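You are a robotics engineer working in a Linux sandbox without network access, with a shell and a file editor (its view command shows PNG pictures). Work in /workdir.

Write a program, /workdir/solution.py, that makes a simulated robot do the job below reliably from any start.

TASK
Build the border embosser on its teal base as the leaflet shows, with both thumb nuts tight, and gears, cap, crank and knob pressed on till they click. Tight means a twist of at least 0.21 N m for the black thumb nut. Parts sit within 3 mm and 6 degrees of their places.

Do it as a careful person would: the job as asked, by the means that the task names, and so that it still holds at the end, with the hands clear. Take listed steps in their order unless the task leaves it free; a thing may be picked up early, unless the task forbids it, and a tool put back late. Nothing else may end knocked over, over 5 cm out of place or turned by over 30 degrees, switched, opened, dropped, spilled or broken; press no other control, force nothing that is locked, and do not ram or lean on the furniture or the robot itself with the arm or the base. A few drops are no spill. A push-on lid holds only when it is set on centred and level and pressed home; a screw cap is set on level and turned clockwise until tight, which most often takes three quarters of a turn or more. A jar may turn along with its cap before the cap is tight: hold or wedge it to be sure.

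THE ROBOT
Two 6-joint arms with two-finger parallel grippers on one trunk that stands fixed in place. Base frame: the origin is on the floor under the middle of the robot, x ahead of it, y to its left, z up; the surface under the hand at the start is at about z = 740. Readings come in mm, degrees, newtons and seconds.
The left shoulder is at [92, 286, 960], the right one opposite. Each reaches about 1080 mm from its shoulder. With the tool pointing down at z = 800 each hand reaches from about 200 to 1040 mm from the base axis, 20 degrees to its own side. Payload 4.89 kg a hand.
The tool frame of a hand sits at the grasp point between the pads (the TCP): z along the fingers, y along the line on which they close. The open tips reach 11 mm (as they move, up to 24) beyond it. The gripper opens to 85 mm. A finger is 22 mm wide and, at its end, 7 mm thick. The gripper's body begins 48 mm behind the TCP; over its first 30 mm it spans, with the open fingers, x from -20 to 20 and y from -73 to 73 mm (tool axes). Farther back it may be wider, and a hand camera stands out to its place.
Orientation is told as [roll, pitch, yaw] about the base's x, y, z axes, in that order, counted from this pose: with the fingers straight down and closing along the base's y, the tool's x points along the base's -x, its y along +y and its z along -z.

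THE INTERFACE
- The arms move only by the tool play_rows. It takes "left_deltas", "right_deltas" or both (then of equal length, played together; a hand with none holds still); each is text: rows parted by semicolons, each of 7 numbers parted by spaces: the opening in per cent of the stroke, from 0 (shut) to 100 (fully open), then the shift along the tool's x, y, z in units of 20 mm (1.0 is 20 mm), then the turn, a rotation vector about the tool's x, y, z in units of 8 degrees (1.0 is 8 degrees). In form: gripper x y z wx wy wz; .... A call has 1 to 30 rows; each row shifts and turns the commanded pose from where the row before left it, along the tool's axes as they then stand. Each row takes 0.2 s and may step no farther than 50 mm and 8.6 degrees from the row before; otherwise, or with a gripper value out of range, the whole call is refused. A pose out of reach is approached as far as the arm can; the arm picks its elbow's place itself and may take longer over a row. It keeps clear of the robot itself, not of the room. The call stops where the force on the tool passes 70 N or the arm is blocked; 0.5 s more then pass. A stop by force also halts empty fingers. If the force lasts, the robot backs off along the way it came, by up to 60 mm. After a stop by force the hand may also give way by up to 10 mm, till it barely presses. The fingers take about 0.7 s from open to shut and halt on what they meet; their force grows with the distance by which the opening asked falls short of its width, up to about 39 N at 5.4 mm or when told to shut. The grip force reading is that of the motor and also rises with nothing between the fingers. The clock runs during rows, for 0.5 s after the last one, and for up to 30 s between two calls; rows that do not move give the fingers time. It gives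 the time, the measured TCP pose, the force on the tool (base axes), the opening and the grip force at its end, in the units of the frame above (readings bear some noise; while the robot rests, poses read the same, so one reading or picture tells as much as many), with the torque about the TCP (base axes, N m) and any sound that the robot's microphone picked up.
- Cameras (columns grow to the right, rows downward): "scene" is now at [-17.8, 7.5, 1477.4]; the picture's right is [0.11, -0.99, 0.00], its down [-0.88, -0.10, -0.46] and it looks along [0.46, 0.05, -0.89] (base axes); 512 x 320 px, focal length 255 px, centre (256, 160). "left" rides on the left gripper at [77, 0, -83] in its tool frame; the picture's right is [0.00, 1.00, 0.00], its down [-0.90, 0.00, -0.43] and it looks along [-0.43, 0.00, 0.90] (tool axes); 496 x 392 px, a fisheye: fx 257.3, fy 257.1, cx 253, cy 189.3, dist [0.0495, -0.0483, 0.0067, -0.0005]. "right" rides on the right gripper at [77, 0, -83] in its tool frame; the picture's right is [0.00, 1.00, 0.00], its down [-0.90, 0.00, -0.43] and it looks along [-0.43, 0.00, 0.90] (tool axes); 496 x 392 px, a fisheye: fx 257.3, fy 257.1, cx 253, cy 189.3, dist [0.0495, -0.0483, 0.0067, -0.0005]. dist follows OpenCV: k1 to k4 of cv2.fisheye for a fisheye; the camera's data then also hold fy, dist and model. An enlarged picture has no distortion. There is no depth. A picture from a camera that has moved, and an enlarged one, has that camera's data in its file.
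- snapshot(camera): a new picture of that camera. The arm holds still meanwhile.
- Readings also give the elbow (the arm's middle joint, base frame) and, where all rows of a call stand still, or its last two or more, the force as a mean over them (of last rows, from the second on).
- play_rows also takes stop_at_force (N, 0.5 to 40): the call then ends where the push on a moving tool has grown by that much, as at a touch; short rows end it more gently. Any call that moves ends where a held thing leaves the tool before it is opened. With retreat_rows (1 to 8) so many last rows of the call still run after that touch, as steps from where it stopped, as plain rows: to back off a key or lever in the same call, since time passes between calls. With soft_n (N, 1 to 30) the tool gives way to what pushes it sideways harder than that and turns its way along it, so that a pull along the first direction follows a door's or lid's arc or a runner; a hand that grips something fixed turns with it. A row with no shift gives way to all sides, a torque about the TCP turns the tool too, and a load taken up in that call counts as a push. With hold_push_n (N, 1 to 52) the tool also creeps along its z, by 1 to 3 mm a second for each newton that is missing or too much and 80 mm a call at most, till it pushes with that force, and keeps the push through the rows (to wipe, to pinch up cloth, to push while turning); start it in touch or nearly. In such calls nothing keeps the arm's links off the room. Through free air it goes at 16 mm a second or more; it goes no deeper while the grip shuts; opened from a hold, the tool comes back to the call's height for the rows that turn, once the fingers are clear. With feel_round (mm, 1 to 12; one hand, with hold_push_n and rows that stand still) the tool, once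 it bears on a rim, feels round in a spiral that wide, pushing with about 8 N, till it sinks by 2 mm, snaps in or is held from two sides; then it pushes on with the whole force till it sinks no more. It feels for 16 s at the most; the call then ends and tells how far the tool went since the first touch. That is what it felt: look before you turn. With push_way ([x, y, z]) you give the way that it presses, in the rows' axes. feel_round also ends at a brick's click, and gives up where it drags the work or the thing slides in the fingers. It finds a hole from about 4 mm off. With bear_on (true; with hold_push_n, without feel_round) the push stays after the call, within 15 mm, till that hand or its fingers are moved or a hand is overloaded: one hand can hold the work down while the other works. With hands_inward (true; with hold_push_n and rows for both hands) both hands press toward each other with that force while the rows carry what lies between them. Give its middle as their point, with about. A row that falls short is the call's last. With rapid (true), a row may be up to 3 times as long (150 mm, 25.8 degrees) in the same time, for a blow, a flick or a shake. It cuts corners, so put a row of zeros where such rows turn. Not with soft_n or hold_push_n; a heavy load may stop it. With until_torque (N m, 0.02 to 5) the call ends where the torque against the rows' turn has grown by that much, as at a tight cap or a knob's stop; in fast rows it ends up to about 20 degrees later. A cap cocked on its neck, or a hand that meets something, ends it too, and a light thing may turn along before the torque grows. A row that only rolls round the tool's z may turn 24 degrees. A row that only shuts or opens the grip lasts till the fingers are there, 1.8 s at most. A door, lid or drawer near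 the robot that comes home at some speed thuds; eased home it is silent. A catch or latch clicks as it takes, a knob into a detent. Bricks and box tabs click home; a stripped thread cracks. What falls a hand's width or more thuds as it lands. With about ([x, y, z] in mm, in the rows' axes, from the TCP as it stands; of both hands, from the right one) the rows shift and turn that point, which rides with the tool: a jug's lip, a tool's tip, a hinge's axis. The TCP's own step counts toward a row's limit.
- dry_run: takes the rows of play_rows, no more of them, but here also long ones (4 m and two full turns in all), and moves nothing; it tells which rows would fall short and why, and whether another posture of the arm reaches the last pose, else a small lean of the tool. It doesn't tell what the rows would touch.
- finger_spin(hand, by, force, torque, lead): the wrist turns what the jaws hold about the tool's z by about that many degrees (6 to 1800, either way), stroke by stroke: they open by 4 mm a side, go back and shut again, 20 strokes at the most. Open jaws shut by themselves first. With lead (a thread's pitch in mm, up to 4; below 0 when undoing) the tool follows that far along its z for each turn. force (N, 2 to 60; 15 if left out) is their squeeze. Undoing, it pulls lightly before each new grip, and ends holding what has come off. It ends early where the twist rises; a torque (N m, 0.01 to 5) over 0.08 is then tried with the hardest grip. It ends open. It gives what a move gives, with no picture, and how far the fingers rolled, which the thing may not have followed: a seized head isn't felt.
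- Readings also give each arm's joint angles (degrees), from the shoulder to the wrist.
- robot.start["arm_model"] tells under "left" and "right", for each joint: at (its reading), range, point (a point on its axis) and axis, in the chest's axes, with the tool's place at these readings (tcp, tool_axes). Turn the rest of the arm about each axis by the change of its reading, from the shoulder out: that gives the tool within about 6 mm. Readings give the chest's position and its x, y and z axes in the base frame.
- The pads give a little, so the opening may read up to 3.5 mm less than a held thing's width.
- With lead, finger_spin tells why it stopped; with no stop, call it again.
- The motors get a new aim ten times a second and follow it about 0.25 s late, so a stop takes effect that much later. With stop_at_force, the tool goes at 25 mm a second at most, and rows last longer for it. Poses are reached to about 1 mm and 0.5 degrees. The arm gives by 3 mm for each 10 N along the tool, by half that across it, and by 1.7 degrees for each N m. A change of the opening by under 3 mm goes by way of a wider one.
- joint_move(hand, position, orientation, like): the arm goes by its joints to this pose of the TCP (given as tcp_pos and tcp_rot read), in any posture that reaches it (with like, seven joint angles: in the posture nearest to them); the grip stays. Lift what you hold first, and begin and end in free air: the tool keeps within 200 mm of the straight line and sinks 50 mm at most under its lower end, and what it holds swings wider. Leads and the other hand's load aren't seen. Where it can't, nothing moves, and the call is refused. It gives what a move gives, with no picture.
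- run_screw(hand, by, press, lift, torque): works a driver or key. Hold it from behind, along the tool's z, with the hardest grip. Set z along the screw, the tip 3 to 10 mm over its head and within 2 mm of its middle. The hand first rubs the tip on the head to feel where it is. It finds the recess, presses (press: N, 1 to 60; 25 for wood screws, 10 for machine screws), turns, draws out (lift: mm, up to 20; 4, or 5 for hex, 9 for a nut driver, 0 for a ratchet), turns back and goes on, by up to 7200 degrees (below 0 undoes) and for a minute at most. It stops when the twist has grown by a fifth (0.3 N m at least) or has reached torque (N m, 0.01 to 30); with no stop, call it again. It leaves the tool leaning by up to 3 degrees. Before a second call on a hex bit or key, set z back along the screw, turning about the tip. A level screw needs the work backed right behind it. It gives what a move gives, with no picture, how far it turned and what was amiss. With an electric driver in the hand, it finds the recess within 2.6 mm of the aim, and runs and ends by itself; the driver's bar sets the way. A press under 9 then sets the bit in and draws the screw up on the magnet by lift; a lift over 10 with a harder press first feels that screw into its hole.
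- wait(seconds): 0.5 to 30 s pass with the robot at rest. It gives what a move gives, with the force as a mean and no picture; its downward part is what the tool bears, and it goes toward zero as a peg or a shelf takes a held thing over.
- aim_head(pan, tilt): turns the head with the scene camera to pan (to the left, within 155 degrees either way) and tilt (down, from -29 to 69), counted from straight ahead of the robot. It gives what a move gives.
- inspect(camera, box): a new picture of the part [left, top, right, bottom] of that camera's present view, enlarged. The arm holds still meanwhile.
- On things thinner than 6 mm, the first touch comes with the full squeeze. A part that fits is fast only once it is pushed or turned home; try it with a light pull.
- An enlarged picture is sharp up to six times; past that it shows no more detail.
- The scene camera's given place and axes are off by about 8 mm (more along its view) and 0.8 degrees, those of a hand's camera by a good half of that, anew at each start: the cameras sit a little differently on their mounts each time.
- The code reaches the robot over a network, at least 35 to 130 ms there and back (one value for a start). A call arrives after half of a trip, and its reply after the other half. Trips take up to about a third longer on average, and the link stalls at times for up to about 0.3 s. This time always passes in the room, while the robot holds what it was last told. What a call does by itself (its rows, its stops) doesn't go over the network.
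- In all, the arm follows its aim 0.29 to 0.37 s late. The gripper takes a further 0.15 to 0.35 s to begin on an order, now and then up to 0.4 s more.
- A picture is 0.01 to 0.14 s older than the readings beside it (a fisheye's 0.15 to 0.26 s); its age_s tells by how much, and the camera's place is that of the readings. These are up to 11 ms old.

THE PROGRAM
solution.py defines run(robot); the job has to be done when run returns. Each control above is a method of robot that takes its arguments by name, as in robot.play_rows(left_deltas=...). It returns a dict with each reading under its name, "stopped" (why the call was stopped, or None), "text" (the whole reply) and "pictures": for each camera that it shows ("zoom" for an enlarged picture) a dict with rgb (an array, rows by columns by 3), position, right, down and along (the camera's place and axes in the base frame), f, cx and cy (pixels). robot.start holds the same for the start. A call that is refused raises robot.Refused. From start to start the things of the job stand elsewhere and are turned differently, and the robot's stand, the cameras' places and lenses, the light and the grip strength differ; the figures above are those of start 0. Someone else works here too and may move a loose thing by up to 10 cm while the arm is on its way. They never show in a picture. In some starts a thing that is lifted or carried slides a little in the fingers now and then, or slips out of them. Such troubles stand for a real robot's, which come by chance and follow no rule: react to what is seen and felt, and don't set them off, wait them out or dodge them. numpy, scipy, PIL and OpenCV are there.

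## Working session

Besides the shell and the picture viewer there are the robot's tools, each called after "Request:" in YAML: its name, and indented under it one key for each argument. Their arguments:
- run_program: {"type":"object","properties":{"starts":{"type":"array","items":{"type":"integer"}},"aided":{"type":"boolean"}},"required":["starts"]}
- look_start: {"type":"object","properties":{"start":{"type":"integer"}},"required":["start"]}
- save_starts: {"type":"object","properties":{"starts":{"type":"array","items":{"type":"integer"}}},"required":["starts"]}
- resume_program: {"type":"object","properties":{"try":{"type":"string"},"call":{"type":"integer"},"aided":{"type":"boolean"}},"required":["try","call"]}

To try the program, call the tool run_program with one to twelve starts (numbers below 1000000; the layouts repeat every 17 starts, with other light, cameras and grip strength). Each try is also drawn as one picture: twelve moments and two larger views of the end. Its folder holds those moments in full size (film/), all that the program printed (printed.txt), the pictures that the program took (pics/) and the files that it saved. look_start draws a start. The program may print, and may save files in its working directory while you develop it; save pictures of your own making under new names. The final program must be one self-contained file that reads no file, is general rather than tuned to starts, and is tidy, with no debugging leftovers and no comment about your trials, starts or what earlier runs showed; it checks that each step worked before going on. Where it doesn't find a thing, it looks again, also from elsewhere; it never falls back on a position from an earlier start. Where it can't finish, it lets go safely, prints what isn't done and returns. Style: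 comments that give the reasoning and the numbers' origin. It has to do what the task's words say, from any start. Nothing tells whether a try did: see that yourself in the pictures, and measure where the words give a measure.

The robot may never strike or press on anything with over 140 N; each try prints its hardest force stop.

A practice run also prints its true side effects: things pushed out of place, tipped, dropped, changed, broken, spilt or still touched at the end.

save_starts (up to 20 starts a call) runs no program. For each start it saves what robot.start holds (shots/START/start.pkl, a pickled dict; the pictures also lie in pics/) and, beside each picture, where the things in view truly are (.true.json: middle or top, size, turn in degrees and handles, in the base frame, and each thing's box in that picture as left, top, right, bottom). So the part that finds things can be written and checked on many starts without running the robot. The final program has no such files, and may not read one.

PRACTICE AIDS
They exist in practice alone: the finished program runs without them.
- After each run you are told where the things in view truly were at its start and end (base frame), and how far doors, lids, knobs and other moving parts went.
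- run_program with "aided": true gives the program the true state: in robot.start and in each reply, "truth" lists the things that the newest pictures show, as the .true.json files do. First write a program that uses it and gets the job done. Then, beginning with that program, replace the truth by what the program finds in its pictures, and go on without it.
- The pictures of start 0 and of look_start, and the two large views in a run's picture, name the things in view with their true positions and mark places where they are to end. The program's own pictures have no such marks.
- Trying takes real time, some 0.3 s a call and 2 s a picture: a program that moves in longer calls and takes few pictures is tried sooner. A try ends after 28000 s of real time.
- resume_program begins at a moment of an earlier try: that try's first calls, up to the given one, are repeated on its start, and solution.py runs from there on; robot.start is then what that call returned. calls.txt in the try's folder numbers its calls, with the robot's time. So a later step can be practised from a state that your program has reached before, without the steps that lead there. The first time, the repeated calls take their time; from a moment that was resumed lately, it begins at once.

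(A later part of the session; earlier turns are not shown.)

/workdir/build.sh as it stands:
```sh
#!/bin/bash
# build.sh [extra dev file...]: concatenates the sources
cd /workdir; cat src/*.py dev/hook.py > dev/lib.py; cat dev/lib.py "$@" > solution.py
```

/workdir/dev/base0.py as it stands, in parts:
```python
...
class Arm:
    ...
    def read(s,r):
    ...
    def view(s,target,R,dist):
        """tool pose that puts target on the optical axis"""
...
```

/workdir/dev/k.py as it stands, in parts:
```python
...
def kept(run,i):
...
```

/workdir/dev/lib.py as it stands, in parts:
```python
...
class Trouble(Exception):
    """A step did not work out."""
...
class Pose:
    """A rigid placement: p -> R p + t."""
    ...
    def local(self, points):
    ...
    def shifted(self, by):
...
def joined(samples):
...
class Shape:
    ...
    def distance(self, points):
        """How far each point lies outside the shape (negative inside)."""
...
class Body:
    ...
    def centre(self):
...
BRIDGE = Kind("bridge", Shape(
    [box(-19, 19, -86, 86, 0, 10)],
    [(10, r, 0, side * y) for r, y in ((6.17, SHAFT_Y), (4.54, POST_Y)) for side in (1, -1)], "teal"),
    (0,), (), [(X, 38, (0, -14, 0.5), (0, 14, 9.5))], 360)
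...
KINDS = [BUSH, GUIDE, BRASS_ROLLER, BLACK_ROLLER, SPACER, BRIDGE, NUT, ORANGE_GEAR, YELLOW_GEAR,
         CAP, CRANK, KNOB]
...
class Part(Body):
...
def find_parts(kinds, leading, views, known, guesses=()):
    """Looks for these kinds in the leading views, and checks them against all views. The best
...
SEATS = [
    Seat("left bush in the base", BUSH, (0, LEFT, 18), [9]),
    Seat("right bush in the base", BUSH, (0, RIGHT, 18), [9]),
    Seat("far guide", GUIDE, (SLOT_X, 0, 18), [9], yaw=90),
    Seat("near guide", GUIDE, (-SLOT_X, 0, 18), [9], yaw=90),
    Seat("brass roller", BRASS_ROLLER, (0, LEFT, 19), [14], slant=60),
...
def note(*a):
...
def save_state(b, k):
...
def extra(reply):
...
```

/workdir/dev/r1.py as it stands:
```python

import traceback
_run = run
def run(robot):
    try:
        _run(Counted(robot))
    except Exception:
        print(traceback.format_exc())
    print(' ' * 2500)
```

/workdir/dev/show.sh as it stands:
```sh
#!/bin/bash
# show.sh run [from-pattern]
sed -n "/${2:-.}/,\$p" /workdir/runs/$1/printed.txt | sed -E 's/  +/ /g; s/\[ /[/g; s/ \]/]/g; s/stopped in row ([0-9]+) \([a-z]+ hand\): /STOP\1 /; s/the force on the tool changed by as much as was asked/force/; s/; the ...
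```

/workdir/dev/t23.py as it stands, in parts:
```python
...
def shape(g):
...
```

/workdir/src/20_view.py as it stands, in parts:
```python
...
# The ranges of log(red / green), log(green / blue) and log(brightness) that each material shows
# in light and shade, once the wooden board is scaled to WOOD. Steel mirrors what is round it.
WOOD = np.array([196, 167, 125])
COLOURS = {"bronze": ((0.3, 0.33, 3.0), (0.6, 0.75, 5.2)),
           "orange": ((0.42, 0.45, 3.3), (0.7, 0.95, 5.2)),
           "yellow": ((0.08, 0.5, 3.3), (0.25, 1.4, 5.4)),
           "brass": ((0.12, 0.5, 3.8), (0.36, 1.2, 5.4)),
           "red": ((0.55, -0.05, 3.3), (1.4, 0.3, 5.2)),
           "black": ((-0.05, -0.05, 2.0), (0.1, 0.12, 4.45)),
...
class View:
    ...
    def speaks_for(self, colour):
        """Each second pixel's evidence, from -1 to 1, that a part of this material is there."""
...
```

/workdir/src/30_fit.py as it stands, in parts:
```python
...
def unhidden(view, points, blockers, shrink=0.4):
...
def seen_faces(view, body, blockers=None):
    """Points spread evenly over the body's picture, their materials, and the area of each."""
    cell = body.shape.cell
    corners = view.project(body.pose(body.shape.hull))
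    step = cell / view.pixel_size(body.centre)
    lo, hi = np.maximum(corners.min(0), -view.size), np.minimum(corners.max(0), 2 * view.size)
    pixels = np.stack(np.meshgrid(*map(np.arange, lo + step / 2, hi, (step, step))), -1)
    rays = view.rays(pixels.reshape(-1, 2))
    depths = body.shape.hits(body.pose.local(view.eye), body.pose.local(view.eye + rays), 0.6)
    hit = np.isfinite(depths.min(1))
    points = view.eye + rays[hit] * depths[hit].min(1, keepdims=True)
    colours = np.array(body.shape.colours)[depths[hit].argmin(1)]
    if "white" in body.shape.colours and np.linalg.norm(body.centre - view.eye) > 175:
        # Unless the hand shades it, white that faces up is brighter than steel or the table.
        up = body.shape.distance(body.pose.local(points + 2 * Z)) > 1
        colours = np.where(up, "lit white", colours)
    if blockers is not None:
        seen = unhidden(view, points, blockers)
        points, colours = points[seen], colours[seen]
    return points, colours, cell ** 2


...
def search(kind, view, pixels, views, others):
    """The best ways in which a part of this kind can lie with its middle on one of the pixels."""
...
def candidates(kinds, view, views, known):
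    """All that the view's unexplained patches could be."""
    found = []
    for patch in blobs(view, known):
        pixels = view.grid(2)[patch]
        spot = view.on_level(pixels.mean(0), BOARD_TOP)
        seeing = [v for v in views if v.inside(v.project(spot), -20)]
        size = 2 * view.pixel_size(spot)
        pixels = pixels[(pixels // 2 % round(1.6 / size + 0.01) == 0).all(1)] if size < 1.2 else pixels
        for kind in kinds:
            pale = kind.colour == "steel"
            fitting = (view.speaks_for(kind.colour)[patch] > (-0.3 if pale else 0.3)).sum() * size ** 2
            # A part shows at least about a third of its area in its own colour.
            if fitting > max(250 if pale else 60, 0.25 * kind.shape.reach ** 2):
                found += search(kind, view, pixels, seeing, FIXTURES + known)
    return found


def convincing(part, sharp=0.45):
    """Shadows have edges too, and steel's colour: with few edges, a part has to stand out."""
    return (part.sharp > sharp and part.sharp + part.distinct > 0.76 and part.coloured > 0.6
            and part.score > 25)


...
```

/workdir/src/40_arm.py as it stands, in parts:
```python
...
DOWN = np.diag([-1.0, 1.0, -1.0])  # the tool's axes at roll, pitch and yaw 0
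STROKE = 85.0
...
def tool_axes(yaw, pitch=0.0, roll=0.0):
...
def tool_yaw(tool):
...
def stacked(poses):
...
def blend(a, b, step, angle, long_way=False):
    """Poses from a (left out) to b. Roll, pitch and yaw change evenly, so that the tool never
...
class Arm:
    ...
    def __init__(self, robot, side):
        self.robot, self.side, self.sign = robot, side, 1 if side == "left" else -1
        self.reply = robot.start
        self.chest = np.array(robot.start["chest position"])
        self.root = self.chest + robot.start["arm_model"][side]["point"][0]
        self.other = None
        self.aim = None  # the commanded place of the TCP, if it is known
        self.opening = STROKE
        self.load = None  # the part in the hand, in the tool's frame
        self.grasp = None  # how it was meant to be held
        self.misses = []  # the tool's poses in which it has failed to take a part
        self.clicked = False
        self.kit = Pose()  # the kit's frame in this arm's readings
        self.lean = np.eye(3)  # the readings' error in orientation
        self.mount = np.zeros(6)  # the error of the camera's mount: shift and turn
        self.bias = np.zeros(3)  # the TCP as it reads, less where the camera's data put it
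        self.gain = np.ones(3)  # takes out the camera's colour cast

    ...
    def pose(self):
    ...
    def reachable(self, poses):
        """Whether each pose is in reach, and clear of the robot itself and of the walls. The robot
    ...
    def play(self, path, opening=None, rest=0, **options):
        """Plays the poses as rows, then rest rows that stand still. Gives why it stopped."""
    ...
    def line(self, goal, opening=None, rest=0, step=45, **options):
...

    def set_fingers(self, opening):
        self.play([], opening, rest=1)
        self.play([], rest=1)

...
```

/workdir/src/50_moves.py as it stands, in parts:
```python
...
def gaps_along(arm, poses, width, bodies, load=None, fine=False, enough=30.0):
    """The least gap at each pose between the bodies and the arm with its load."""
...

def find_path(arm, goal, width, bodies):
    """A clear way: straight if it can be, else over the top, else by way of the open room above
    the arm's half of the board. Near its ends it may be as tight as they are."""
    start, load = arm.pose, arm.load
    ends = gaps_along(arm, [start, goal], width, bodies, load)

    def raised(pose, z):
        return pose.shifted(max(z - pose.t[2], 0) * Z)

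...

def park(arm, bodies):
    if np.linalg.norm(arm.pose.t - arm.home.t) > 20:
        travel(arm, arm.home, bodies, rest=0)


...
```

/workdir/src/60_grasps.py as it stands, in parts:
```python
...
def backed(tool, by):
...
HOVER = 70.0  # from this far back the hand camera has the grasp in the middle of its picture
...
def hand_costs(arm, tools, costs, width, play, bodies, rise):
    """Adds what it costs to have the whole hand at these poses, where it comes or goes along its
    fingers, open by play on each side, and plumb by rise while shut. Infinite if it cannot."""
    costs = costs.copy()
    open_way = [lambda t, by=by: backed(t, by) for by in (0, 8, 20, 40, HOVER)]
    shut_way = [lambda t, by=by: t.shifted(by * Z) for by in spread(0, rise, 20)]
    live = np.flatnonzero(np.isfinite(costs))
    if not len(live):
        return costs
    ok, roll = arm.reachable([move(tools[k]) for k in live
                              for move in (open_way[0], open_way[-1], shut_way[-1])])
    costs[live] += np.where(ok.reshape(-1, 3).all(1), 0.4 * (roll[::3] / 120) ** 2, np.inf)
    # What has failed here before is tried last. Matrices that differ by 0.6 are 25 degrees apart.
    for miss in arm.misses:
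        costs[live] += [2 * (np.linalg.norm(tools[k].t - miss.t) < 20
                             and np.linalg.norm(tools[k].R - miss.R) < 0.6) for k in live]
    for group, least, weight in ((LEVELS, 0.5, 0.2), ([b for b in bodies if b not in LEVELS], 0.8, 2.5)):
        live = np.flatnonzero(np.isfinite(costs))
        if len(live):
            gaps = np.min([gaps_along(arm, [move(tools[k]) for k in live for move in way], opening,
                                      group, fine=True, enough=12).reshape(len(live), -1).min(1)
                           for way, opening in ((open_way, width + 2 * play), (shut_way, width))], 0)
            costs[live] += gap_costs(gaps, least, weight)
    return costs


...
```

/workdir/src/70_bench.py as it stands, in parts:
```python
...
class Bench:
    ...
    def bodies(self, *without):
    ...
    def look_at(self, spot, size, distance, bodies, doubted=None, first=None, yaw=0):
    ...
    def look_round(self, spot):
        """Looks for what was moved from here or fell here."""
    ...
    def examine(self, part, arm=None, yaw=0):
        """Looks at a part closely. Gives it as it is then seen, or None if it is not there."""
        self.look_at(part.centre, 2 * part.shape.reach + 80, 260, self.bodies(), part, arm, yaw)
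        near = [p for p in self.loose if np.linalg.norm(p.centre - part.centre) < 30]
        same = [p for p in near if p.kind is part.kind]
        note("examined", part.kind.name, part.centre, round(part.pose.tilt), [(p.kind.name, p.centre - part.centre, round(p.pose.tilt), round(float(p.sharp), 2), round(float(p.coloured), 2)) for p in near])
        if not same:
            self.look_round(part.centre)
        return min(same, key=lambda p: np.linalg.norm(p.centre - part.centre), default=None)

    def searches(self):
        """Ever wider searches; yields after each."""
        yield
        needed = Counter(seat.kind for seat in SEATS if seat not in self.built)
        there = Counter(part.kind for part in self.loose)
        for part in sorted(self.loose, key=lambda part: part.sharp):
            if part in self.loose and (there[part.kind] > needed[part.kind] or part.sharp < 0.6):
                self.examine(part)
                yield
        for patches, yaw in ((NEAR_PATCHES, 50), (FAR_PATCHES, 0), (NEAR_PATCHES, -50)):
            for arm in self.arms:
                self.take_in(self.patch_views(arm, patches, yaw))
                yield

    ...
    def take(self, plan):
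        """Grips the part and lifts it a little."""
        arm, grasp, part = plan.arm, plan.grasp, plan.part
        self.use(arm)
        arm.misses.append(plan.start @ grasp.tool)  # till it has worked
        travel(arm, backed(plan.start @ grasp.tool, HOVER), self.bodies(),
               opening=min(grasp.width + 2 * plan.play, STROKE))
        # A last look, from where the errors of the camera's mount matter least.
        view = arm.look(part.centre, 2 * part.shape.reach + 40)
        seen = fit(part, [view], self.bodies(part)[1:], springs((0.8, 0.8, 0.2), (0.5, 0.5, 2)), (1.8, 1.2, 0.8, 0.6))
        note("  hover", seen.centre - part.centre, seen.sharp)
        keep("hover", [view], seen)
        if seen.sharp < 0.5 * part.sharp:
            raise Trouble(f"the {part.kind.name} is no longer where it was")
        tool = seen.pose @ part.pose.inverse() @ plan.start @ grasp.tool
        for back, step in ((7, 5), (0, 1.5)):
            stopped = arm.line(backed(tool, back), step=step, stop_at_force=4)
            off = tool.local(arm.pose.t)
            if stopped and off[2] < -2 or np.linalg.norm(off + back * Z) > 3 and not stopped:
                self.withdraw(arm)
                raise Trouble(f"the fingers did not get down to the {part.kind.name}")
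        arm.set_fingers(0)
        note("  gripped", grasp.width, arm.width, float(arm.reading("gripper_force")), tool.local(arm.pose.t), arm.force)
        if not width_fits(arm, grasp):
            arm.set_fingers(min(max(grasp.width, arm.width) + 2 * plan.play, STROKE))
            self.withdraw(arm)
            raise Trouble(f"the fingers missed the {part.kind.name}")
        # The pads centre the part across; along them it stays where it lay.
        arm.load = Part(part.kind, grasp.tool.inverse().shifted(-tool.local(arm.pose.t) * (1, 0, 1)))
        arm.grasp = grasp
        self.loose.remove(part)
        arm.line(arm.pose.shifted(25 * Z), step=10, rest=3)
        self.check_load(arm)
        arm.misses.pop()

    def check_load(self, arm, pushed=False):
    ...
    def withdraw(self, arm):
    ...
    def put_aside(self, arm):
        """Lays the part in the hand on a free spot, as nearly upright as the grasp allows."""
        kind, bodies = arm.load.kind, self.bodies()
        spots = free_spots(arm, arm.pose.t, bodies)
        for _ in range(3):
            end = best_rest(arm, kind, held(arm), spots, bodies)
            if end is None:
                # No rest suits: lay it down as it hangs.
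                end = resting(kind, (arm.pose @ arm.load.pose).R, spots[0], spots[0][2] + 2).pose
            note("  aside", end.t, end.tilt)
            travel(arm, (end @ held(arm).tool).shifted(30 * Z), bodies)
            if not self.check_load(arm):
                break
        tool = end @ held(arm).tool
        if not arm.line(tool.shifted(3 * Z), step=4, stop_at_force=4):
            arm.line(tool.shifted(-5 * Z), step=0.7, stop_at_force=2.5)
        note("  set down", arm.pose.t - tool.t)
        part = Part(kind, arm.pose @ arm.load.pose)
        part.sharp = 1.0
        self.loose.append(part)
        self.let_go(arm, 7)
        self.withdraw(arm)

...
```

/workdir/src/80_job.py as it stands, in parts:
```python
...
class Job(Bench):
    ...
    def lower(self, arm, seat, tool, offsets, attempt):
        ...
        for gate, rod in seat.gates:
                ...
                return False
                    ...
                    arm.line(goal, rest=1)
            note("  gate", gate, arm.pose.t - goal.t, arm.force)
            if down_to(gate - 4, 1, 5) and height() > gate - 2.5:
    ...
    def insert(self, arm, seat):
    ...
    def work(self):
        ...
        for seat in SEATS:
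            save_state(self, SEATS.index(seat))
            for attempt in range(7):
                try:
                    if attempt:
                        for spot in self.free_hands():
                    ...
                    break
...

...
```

```bash
cd /workdir && export OMP_NUM_THREADS=1 && python - <<'E'
def edit(p,*pairs):
    s=open(p).read()
    for a,b in pairs:
        if isinstance(a,tuple): a=s[s.index(a[0]):s.index(a[1])]
        assert s.count(a)==1,(p,a,s.count(a)); s=s.replace(a,b)
    open(p,'w').write(s)
import inspect
open('dev/ed.py','w').write('''def edit(p,*pairs):
    p='/workdir/src/'+p; s=open(p).read()
    for a,b in pairs:
        if isinstance(a,tuple): i=s.index(a[0]); a=s[i:s.index(a[1],i)] if a[1] else s[i:]
        assert s.count(a)==1,(p,a,s.count(a)); s=s.replace(a,b)
    open(p,'w').write(s)
''')
import sys; sys.path.insert(0,'dev')
from ed import edit
edit('20_view.py',
('''           "orange":''','''           "lit bronze": ((0.14, 0.28, 3.0), (0.6, 0.75, 5.6)),
           "orange":'''),
('''           "red":''','''           "lit brass": ((0.06, 0.28, 3.8), (0.36, 1.2, 5.6)),
           "red":'''),
('''is scaled to WOOD. Steel mirrors what is round it.
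''','''is scaled to WOOD. Steel mirrors what is round it.
# "Lit" is for faces that look up: white is then brighter than steel or the table, and bronze
# and brass may mirror the lamp and turn as pale as the wood.
'''))
edit('30_fit.py',
(('    if "white" in body.shape.colours and','    if blockers is not None:\n        seen = unhidden(view, points, blockers)\n        points, colours'),
'''    own = body.kind.colour
    # Close to the camera, the hand keeps the light off.
    if f"lit {own}" in COLOURS and np.linalg.norm(body.centre - view.eye) > 175:
        up = body.shape.distance(body.pose.local(points + 2 * Z)) > 1
        colours = np.where(up & (colours == own), f"lit {own}", colours)
'''),
(('            pale = kind.colour == "steel"\n','                found += search('),
'''            colour = f"lit {kind.colour}" if kind.colour in ("bronze", "brass") else kind.colour
            plain = kind.colour in ("steel", "bronze", "brass")
            fitting = (view.speaks_for(colour)[patch] > (-0.3 if plain else 0.3)).sum() * size ** 2
            # A part shows at least about a third of its area in its own colour.
            if fitting > max(250 if colour == "steel" else 60, 0.25 * kind.shape.reach ** 2):
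'''),
('''    return (part.sharp > sharp and part.sharp + part.distinct > 0.76 and part.coloured > 0.6
            and part.score > 25)''','''    return (part.sharp > sharp and part.sharp + part.distinct > 0.76 and part.score > 25
            and part.coloured > (0.3 if part.sharp > 0.8 else 0.6))'''))
edit('40_arm.py',
('''    def set_fingers(self''','''    def settle(self, goal, within, axes=(1, 1, 1)):
        """Makes up for the error with which the hand has stopped, along these axes."""
        for _ in range(3):
            if np.linalg.norm((self.pose.t - goal.t) * axes) > within:
                self.aim = None
                self.line(goal, rest=1)

    def set_fingers(self'''),
("  # the tool's poses in which it has failed to take a part","  # the tool's poses that it has failed to reach, or to grip in"))
edit('50_moves.py',
(('def find_path(','def park('),'''def routes(arm, goal):
    """Places to go by: none, else over the top, else the open room above the arm's own side."""
    def raised(pose, z):
        return pose.shifted(max(z - pose.t[2], 0) * Z)

    def upright(pose, z):
        return Pose(tool_axes(tool_yaw(pose)), raised(pose, z).t)

    start = arm.pose
    yield []
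    for z in (100, 130, 165, 210, 270, 350):
        yield [raised(start, z), raised(goal, z)]
    for x, y, z in ((-70, 90, 270), (-60, 250, 300), (-150, 0, 300), (30, 330, 380)):
        hub = Pose(DOWN, (x, arm.sign * y, z))
        yield [hub]
        yield [raised(start, z), hub, raised(goal, z)]
        yield [raised(start, z - 80), upright(start, z), hub, upright(goal, z), raised(goal, z - 80)]


def random_routes(arm, goal, leg):
    """Grows two trees of clear legs from both ends by random steps, and yields where they might
    be joined."""
    random = np.random.default_rng(len(arm.misses))
    trees = [[arm.pose]], [[goal]]
    for k in range(500):
        aim = Pose(tool_axes(random.uniform(-180, 180), *random.uniform(-25, 25, 2)),
                   random.uniform((-220, -350, 100), (100, 350, 400)))
        way = min(trees[k % 2], key=lambda way: remoteness(way[-1], aim))
        way = way + blend(way[-1], aim, random.uniform(30, 120), 40)[:1]
        if leg(*way[-2:]) is not None:
            trees[k % 2].append(way)
            rest = min(trees[1 - k % 2], key=lambda other: remoteness(other[-1], way[-1]))
            if leg(way[-1], rest[-1]) is not None:
                yield (rest + way[::-1] if k % 2 else way + rest[::-1])[1:-1]


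def remoteness(a, b):
    """A turn by one degree counts as about one millimetre."""
    return np.linalg.norm(a.t - b.t) + 40 * np.linalg.norm(a.R - b.R)


def find_path(arm, goal, width, bodies, thorough=False):
    """A clear way, or None. Near its ends it may be as tight as they are."""
    ends = arm.pose, goal
    gaps = gaps_along(arm, ends, width, bodies, arm.load)

    def leg(a, b):
        if remoteness(a, b) < 1e-3:
            return []
        for long_way in (False, True):
            dense = blend(a, b, 15, 8.4, long_way)
            ok, roll = arm.reachable([a] + dense)
            # A hand that stands somewhere awkward has to get out of there.
            if remoteness(a, ends[0]) < 1e-3:
                ok[:np.argmax(ok)] = ok.any()
            if not ok.all() or abs(np.diff(roll)).max() > 60:
                continue
            away = np.linalg.norm(stacked(dense)[1][:, None] - stacked(ends)[1], axis=2)
            needed = np.minimum((gaps - 1 + 0.05 * away).min(1), 18)
            if (gaps_along(arm, dense, width, bodies, arm.load) >= needed).all():
                return blend(a, b, 45, 8.4, long_way)
        return None

    for route in itertools.chain(routes(arm, goal), random_routes(arm, goal, leg) if thorough else []):
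        stops, path = [ends[0], *route, goal], []
        for poses in map(leg, stops, stops[1:]):
            if poses is None:
                break
            path += poses
        else:
            return path
    return None


def travel(arm, goal, bodies, opening=None, rest=3):
    """Goes there by a clear way. Three rows of rest let the arm stand still for a picture."""
    path = find_path(arm, goal, max(arm.width, opening or 0), bodies, thorough=True)
    stopped = "it has no clear way" if path is None else arm.play(path, opening, rest)
    if stopped or np.linalg.norm(arm.pose.t - goal.t) > 10:
        arm.misses.append(goal)
        raise Trouble(f"the {arm.side} hand did not get there: {stopped or 'it fell short'}")


'''))
edit('60_grasps.py',
('''    # What has failed here before is tried last. Matrices that differ by 0.6 are 25 degrees apart.
''','''    # What has failed here before is tried last. Matrices that differ by 0.6 are 25 degrees apart.
'''),
("np.linalg.norm(tools[k].t - miss.t) < 20","np.linalg.norm(tools[k].t - miss.t) < HOVER + 10"),
('''    costs[live] += np.where(ok.reshape(-1, 3).all(1), 0.4 * (roll[::3] / 120) ** 2, np.inf)
''','''    # Far over on the other arm's side there is little room to move.
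    over = np.maximum([-arm.sign * tools[k].t[1] - 100 for k in live], 0)
    costs[live] += np.where(ok.reshape(-1, 3).all(1), 0.4 * (roll[::3] / 120) ** 2 + over / 300, np.inf)
'''))
edit('70_bench.py',
(('        self.look_at(part.centre, 2 * part.shape.reach + 80','    def searches('),'''        for by in (0, 120):
            self.look_at(part.centre, 2 * part.shape.reach + 80, 260, self.bodies(), part, arm, yaw + by)
            near = [p for p in self.loose if np.linalg.norm(p.centre - part.centre) < 30]
            note("examined", part.kind.name, part.centre, round(part.pose.tilt), [(p.kind.name, p.centre - part.centre, round(p.pose.tilt), round(float(p.sharp), 2), round(float(p.coloured), 2)) for p in near])
            same = [p for p in near if p.kind is part.kind]
            if same:
                return min(same, key=lambda p: np.linalg.norm(p.centre - part.centre))
        self.look_round(part.centre)
        return None

'''),
("        arm.misses.append(plan.start @ grasp.tool)  # till it has worked\n",""),
("        arm.misses.pop()\n",""),
(('        for back, step in ((7, 5), (0, 1.5)):','        arm.set_fingers(0)\n        note("  gripped"'),'''        stopped = (arm.line(backed(tool, 7), step=5, stop_at_force=4)
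                   or arm.line(tool, step=1.5, stop_at_force=4))
        if not stopped:
            arm.settle(tool, 1.6)
        if tool.local(arm.pose.t)[2] < -2.2 or np.linalg.norm(arm.pose.t - tool.t) > 4:
            note("  short", tool.local(arm.pose.t), stopped)
            arm.misses.append(tool)
            self.withdraw(arm)
            raise Trouble(f"the fingers did not get down to the {part.kind.name}")
'''),
('''            arm.set_fingers(min(max(grasp.width, arm.width) + 2 * plan.play, STROKE))
''','''            arm.misses.append(tool)
            arm.set_fingers(min(max(grasp.width, arm.width) + 2 * plan.play, STROKE))
'''))
edit('80_job.py',
(('            for _ in range(3):\n                if np.linalg.norm((arm.pose.t - goal.t)[:2]) > 0.6','            note("  gate"'),'''            arm.settle(goal, 0.6, (1, 1, 0))
'''),
('''            save_state(self, SEATS.index(seat))
''','''            save_state(self, SEATS.index(seat))
            for arm in self.arms:
                arm.misses.clear()
'''))
E
cat >> dev/t31.py <<'E'
t0=time.process_time(); P=find_path(a,goal,7.4,b.bodies()); print(P and len(P),time.process_time()-t0)
for k in range(4):
    a.misses.append(a.home)
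    t0=time.process_time(); P=find_path(a,goal,7.4,b.bodies(),True); print(P and len(P),time.process_time()-t0)
print(stacked(P)[1].round())
E
sed -i 's/^pl=b.plan_for.*/&/' dev/t31.py; ./build.sh dev/r1.py; python dev/t31.py; python dev/t30.py; cat dev/t15.py
```

```text
left 0.8198509600632331 29.94073650982016
left 0.8198509600632331
right 1.6040940725306456
[-58.85 334.39 113.67] 59.984554642081655
[  0.03  16.03 143.9 ] 44.99999999999999
0 ....................... [11  5  7  8  1  6 12 13 15 16 18 19 20 22 23 24 13  3  0 -2  6 11 12]
30 ....................... [30 30 30 30 30 30 30 30 30 30 30 30 30 30 30 30 17  3  0 -2  6 20 24]
60 ...xx.................. [30 30 30 30 30 30 30 30 30 30 30 30 30 30 30 30 19 11  4  5 16 25 30]
100 xxxxxx................. [30 30 30 30 30 30 30 30 30 30 30 30 30 30 30 30 30 30 30 30 30 30 30]
150 xxxxxx................. [30 30 30 30 30 30 30 30 30 30 30 30 30 30 30 30 30 30 30 30 30 30 30]
200 xxxxxxx................ [30 30 30 30 30 30 30 30 30 30 30 30 30 30 30 30 30 30 30 30 30 30 30]
None 0.6228056489999991
106 2.7422457839999996
64 7.631948532999999
34 3.3723073469999996
42 3.0652040969999987
[[-56. 333. 124.]
 [-53. 331. 134.]
 [-51. 329. 144.]
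 [-48. 328. 154.]
 [-53. 306. 164.]
 [-58. 284. 173.]
 [-63. 262. 183.]
 [-67. 241. 193.]
 [-69. 220. 209.]
 [-70. 200. 225.]
 [-71. 180. 241.]
 [-72. 160. 258.]
 [-70. 143. 257.]
 [-67. 126. 257.]
 [-64.  93. 250.]
 [-62.  74. 247.]
 [-60.  56. 245.]
 [-58.  38. 242.]
 [-56.  20. 239.]
 [-53.  11. 243.]
 [-49.   2. 246.]
 [-45.  -7. 250.]
 [-42. -15. 253.]
 [-45. -17. 257.]
 [-49. -18. 260.]
 [-53. -19. 264.]
 [-57. -20. 267.]
 [-61. -22. 271.]
 [-62. -27. 280.]
 [-63. -33. 289.]
 [-64. -38. 299.]
 [-55. -36. 307.]
 [-46. -35. 316.]
 [-37. -33. 325.]
 [-29. -31. 334.]
 [-24. -24. 307.]
 [-20. -17. 280.]
 [-16. -11. 253.]
 [-12.  -4. 225.]
 [ -8.   3. 198.]
 [ -4.   9. 171.]
 [  0.  16. 144.]]
2 [  12.85 -161.23   11.04] sharp 0.93 col 0.88 dist 0.67 score 125
    [184. 118.  64.] 0.91 0.89 0.87 132
    [229. 180. 119.] 0.95 0.85 0.48 100
5 [  13.08 -160.64   11.07] sharp 0.93 col 0.86 dist 0.55 score 117
    [167. 107.  59.] 0.91 0.87 0.85 129
    [216. 180. 126.] 0.97 0.84 0.27 90
15 [  13.17 -160.77   10.96] sharp 0.95 col 0.86 dist 0.57 score 122
    [179. 115.  63.] 0.94 0.88 0.86 136
    [223. 181. 124.] 0.96 0.83 0.29 91
4 [  13.18 -160.99   11.01] sharp 0.89 col 0.89 dist 0.88 score 132
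    [186. 119.  66.] 0.88 0.92 0.9 130
    [206. 135.  76.] 0.9 0.86 0.85 118
4 [ 85.83 -42.14  -0.03] sharp 0.85 col 0.85 dist 0.59 score 91
    [226. 188. 131.] 0.83 0.9 0.67 91
    [235. 199. 141.] 0.86 0.8 0.5 78
from geo import *
cv2.setNumThreads(1)
for n in map(int,sys.argv[1:]):
    D=load(n); vs=[unpack(d) for d in D['survey']]; t0=time.process_time()
    known=[Part(BRIDGE,Pose(None,(-130,0,19)))]
    ch=find_parts(WANT,vs[::2],vs,known); kit=kit_of(D); out=[]; true=[]
    for t in D['truth']:
        k=NAMES[t['name']]; c=kit.local(t['centre'])
        if k is BRIDGE: continue
        m=[p for p in ch if p.kind is k]; p=min(m,key=lambda p:np.linalg.norm(p.centre-c)) if m else None
        if p is None or np.linalg.norm(p.centre-c)>10: out.append(f"MISSED {k.name} {c} tilt {t['tilt']}"); continue
        true.append(p)
        e=np.linalg.norm(p.centre-c); dt=abs(p.pose.tilt-t['tilt'])
        if k is SPACER: dt=min(dt,abs(180-p.pose.tilt-t['tilt']))
        if e>2 or dt>6 or p.sharp<.5: out.append(f"{k.name} e{e:.1f} tilt {p.pose.tilt:.0f}/{t['tilt']} s{p.score:.0f} {p.sharp:.2f} {p.coloured:.2f}")
    for k in (CRANK,KNOB):
        if not any(p.kind is k for p in true): true+=sorted([p for p in ch if p.kind is k],key=lambda p:-p.score)[:1]
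    f=lambda p:f"{p.kind.name} t{p.pose.tilt:.0f} s{p.score:.0f} {p.sharp:.2f} {p.coloured:.2f} {p.distinct:.2f}"
    print(n,len(ch),f'{time.process_time()-t0:.0f}s',[f(p) for p in true if p.kind in (CRANK,) or p.sharp<.62],'EXTRA',[f(p)+f' {p.centre.round()}' for p in ch if p not in true],out,flush=True)
    pickle.dump([(KINDS.index(p.kind),p.pose.R,p.pose.t) for p in ch],open(f'data/{n}_parts.pkl','wb'))
```

```bash
cd /workdir && export OMP_NUM_THREADS=1 && cat > dev/t32.py <<'E'
"""surveys of real runs: counts"""
from k import *
cv2.setNumThreads(1)
need=Counter(s.kind for s in SEATS)
for run in sys.argv[1:]:
    run=os.path.basename(run.rstrip('/')); tag,vs,p=kept(run,1); lead=[vs[i] for i in kept.extra['leading']]; t0=time.process_time()
    known=[Part(BRIDGE,Pose(None,(-130,0,19)))]
    ch=find_parts(KINDS,lead,vs,known)+known; have=Counter(p.kind for p in ch)
    f=lambda p:f"{p.kind.name} t{p.pose.tilt:.0f} s{p.score:.0f} {p.sharp:.2f} {p.coloured:.2f} {p.distinct:.2f} {p.centre.round()}"
    print(run,f'{time.process_time()-t0:.0f}s','missing',[k.name for k in need-have],'extra',[f(p) for p in ch if have[p.kind]>need[p.kind]],'weak',[f(p) for p in ch if 0<p.sharp<.6],flush=True)
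E
(python dev/t15.py 17 18 19 20 22 23 24 25 26 28 29 31 32 33 > tmp/a.txt &  python dev/t32.py runs/015_* runs/018_* > tmp/b.txt; wait) 2>&1; cat tmp/a.txt tmp/b.txt
```

```text
17 17 42s ['crank t5 s183 0.68 1.00 0.80'] EXTRA ['cap t0 s51 0.83 0.99 0.86 [-219.  101.    6.]'] ['bush e1.9 tilt 0/10 s109 0.84 0.94']
18 17 36s ['crank t10 s115 0.69 1.00 0.74'] EXTRA [] []
19 17 35s ['crank t20 s161 0.70 1.00 0.50'] EXTRA [] ['bush e1.6 tilt 6/0 s128 0.92 0.93']
20 17 39s ['crank t5 s177 0.68 1.00 0.73'] EXTRA [] ['bush e1.4 tilt 8/0 s115 0.83 0.97']
22 17 32s ['crank t90 s174 0.66 0.99 0.73'] EXTRA [] []
23 17 42s ['crank t32 s165 0.66 1.00 0.52'] EXTRA [] []
24 17 38s ['crank t20 s119 0.56 1.00 0.74'] EXTRA [] []
25 17 37s ['crank t0 s189 0.57 1.00 0.89'] EXTRA [] []
26 17 39s ['crank t20 s87 0.58 0.99 0.54'] EXTRA [] []
28 17 38s ['crank t20 s134 0.60 0.99 0.75'] EXTRA [] []
29 17 35s ['crank t20 s129 0.59 1.00 0.71'] EXTRA [] []
31 17 35s ['crank t0 s112 0.60 0.99 0.80'] EXTRA [] []
32 17 39s ['crank t20 s176 0.70 0.99 0.89'] EXTRA ['bush t0 s118 0.84 0.90 0.86 [-214.  -49.    8.]'] []
33 17 38s ['crank t90 s221 0.69 1.00 0.88'] EXTRA [] []
015_start35 41s missing [] extra [] weak []
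015_start38 37s missing [] extra [] weak []
015_start39 38s missing [] extra ['cap t0 s48 0.85 0.77 0.72 [ 56. 240.  17.]', 'cap t68 s30 0.72 0.95 0.19 [-193.  -65.   10.]'] weak []
015_start45 36s missing [] extra [] weak []
018_start51 36s missing [] extra [] weak []
018_start56 37s missing [] extra [] weak []
018_start58 37s missing [] extra [] weak []
018_start61 34s missing [] extra [] weak ['crank t28 s109 0.57 0.99 0.45 [ 104. -308.   19.]']
018_start62 37s missing [] extra [] weak []
018_start63 40s missing [] extra [] weak ['crank t20 s135 0.60 1.00 0.67 [ -21. -192.   25.]']
```

```bash
cd /workdir && ./build.sh dev/r1.py && python dev/lint.py solution.py | head; cat > dev/sum.sh <<'E'
#!/bin/bash
# sum.sh NNN : the notable lines of every start of a run
F='^ *[0-9]* k[0-9]* \(down\|gate\|hover\|gripped\|===\|plan\|examined\|in hand \[\|seated\|in seat\|pressed [0-9]\|calib\|spun\|sighted\|set down\|felt\|aside\|\[.heard: snap\|survey\|look round\|wiggled\)'
for d in /workdir/runs/$1_*; do b=$(basename $d); echo "#### $b"; /workdir/dev/show.sh $b . ${2:-170} | grep -v "$F" | head -${3:-30}; done
E
chmod +x dev/sum.sh
```

```text
(no output)
```

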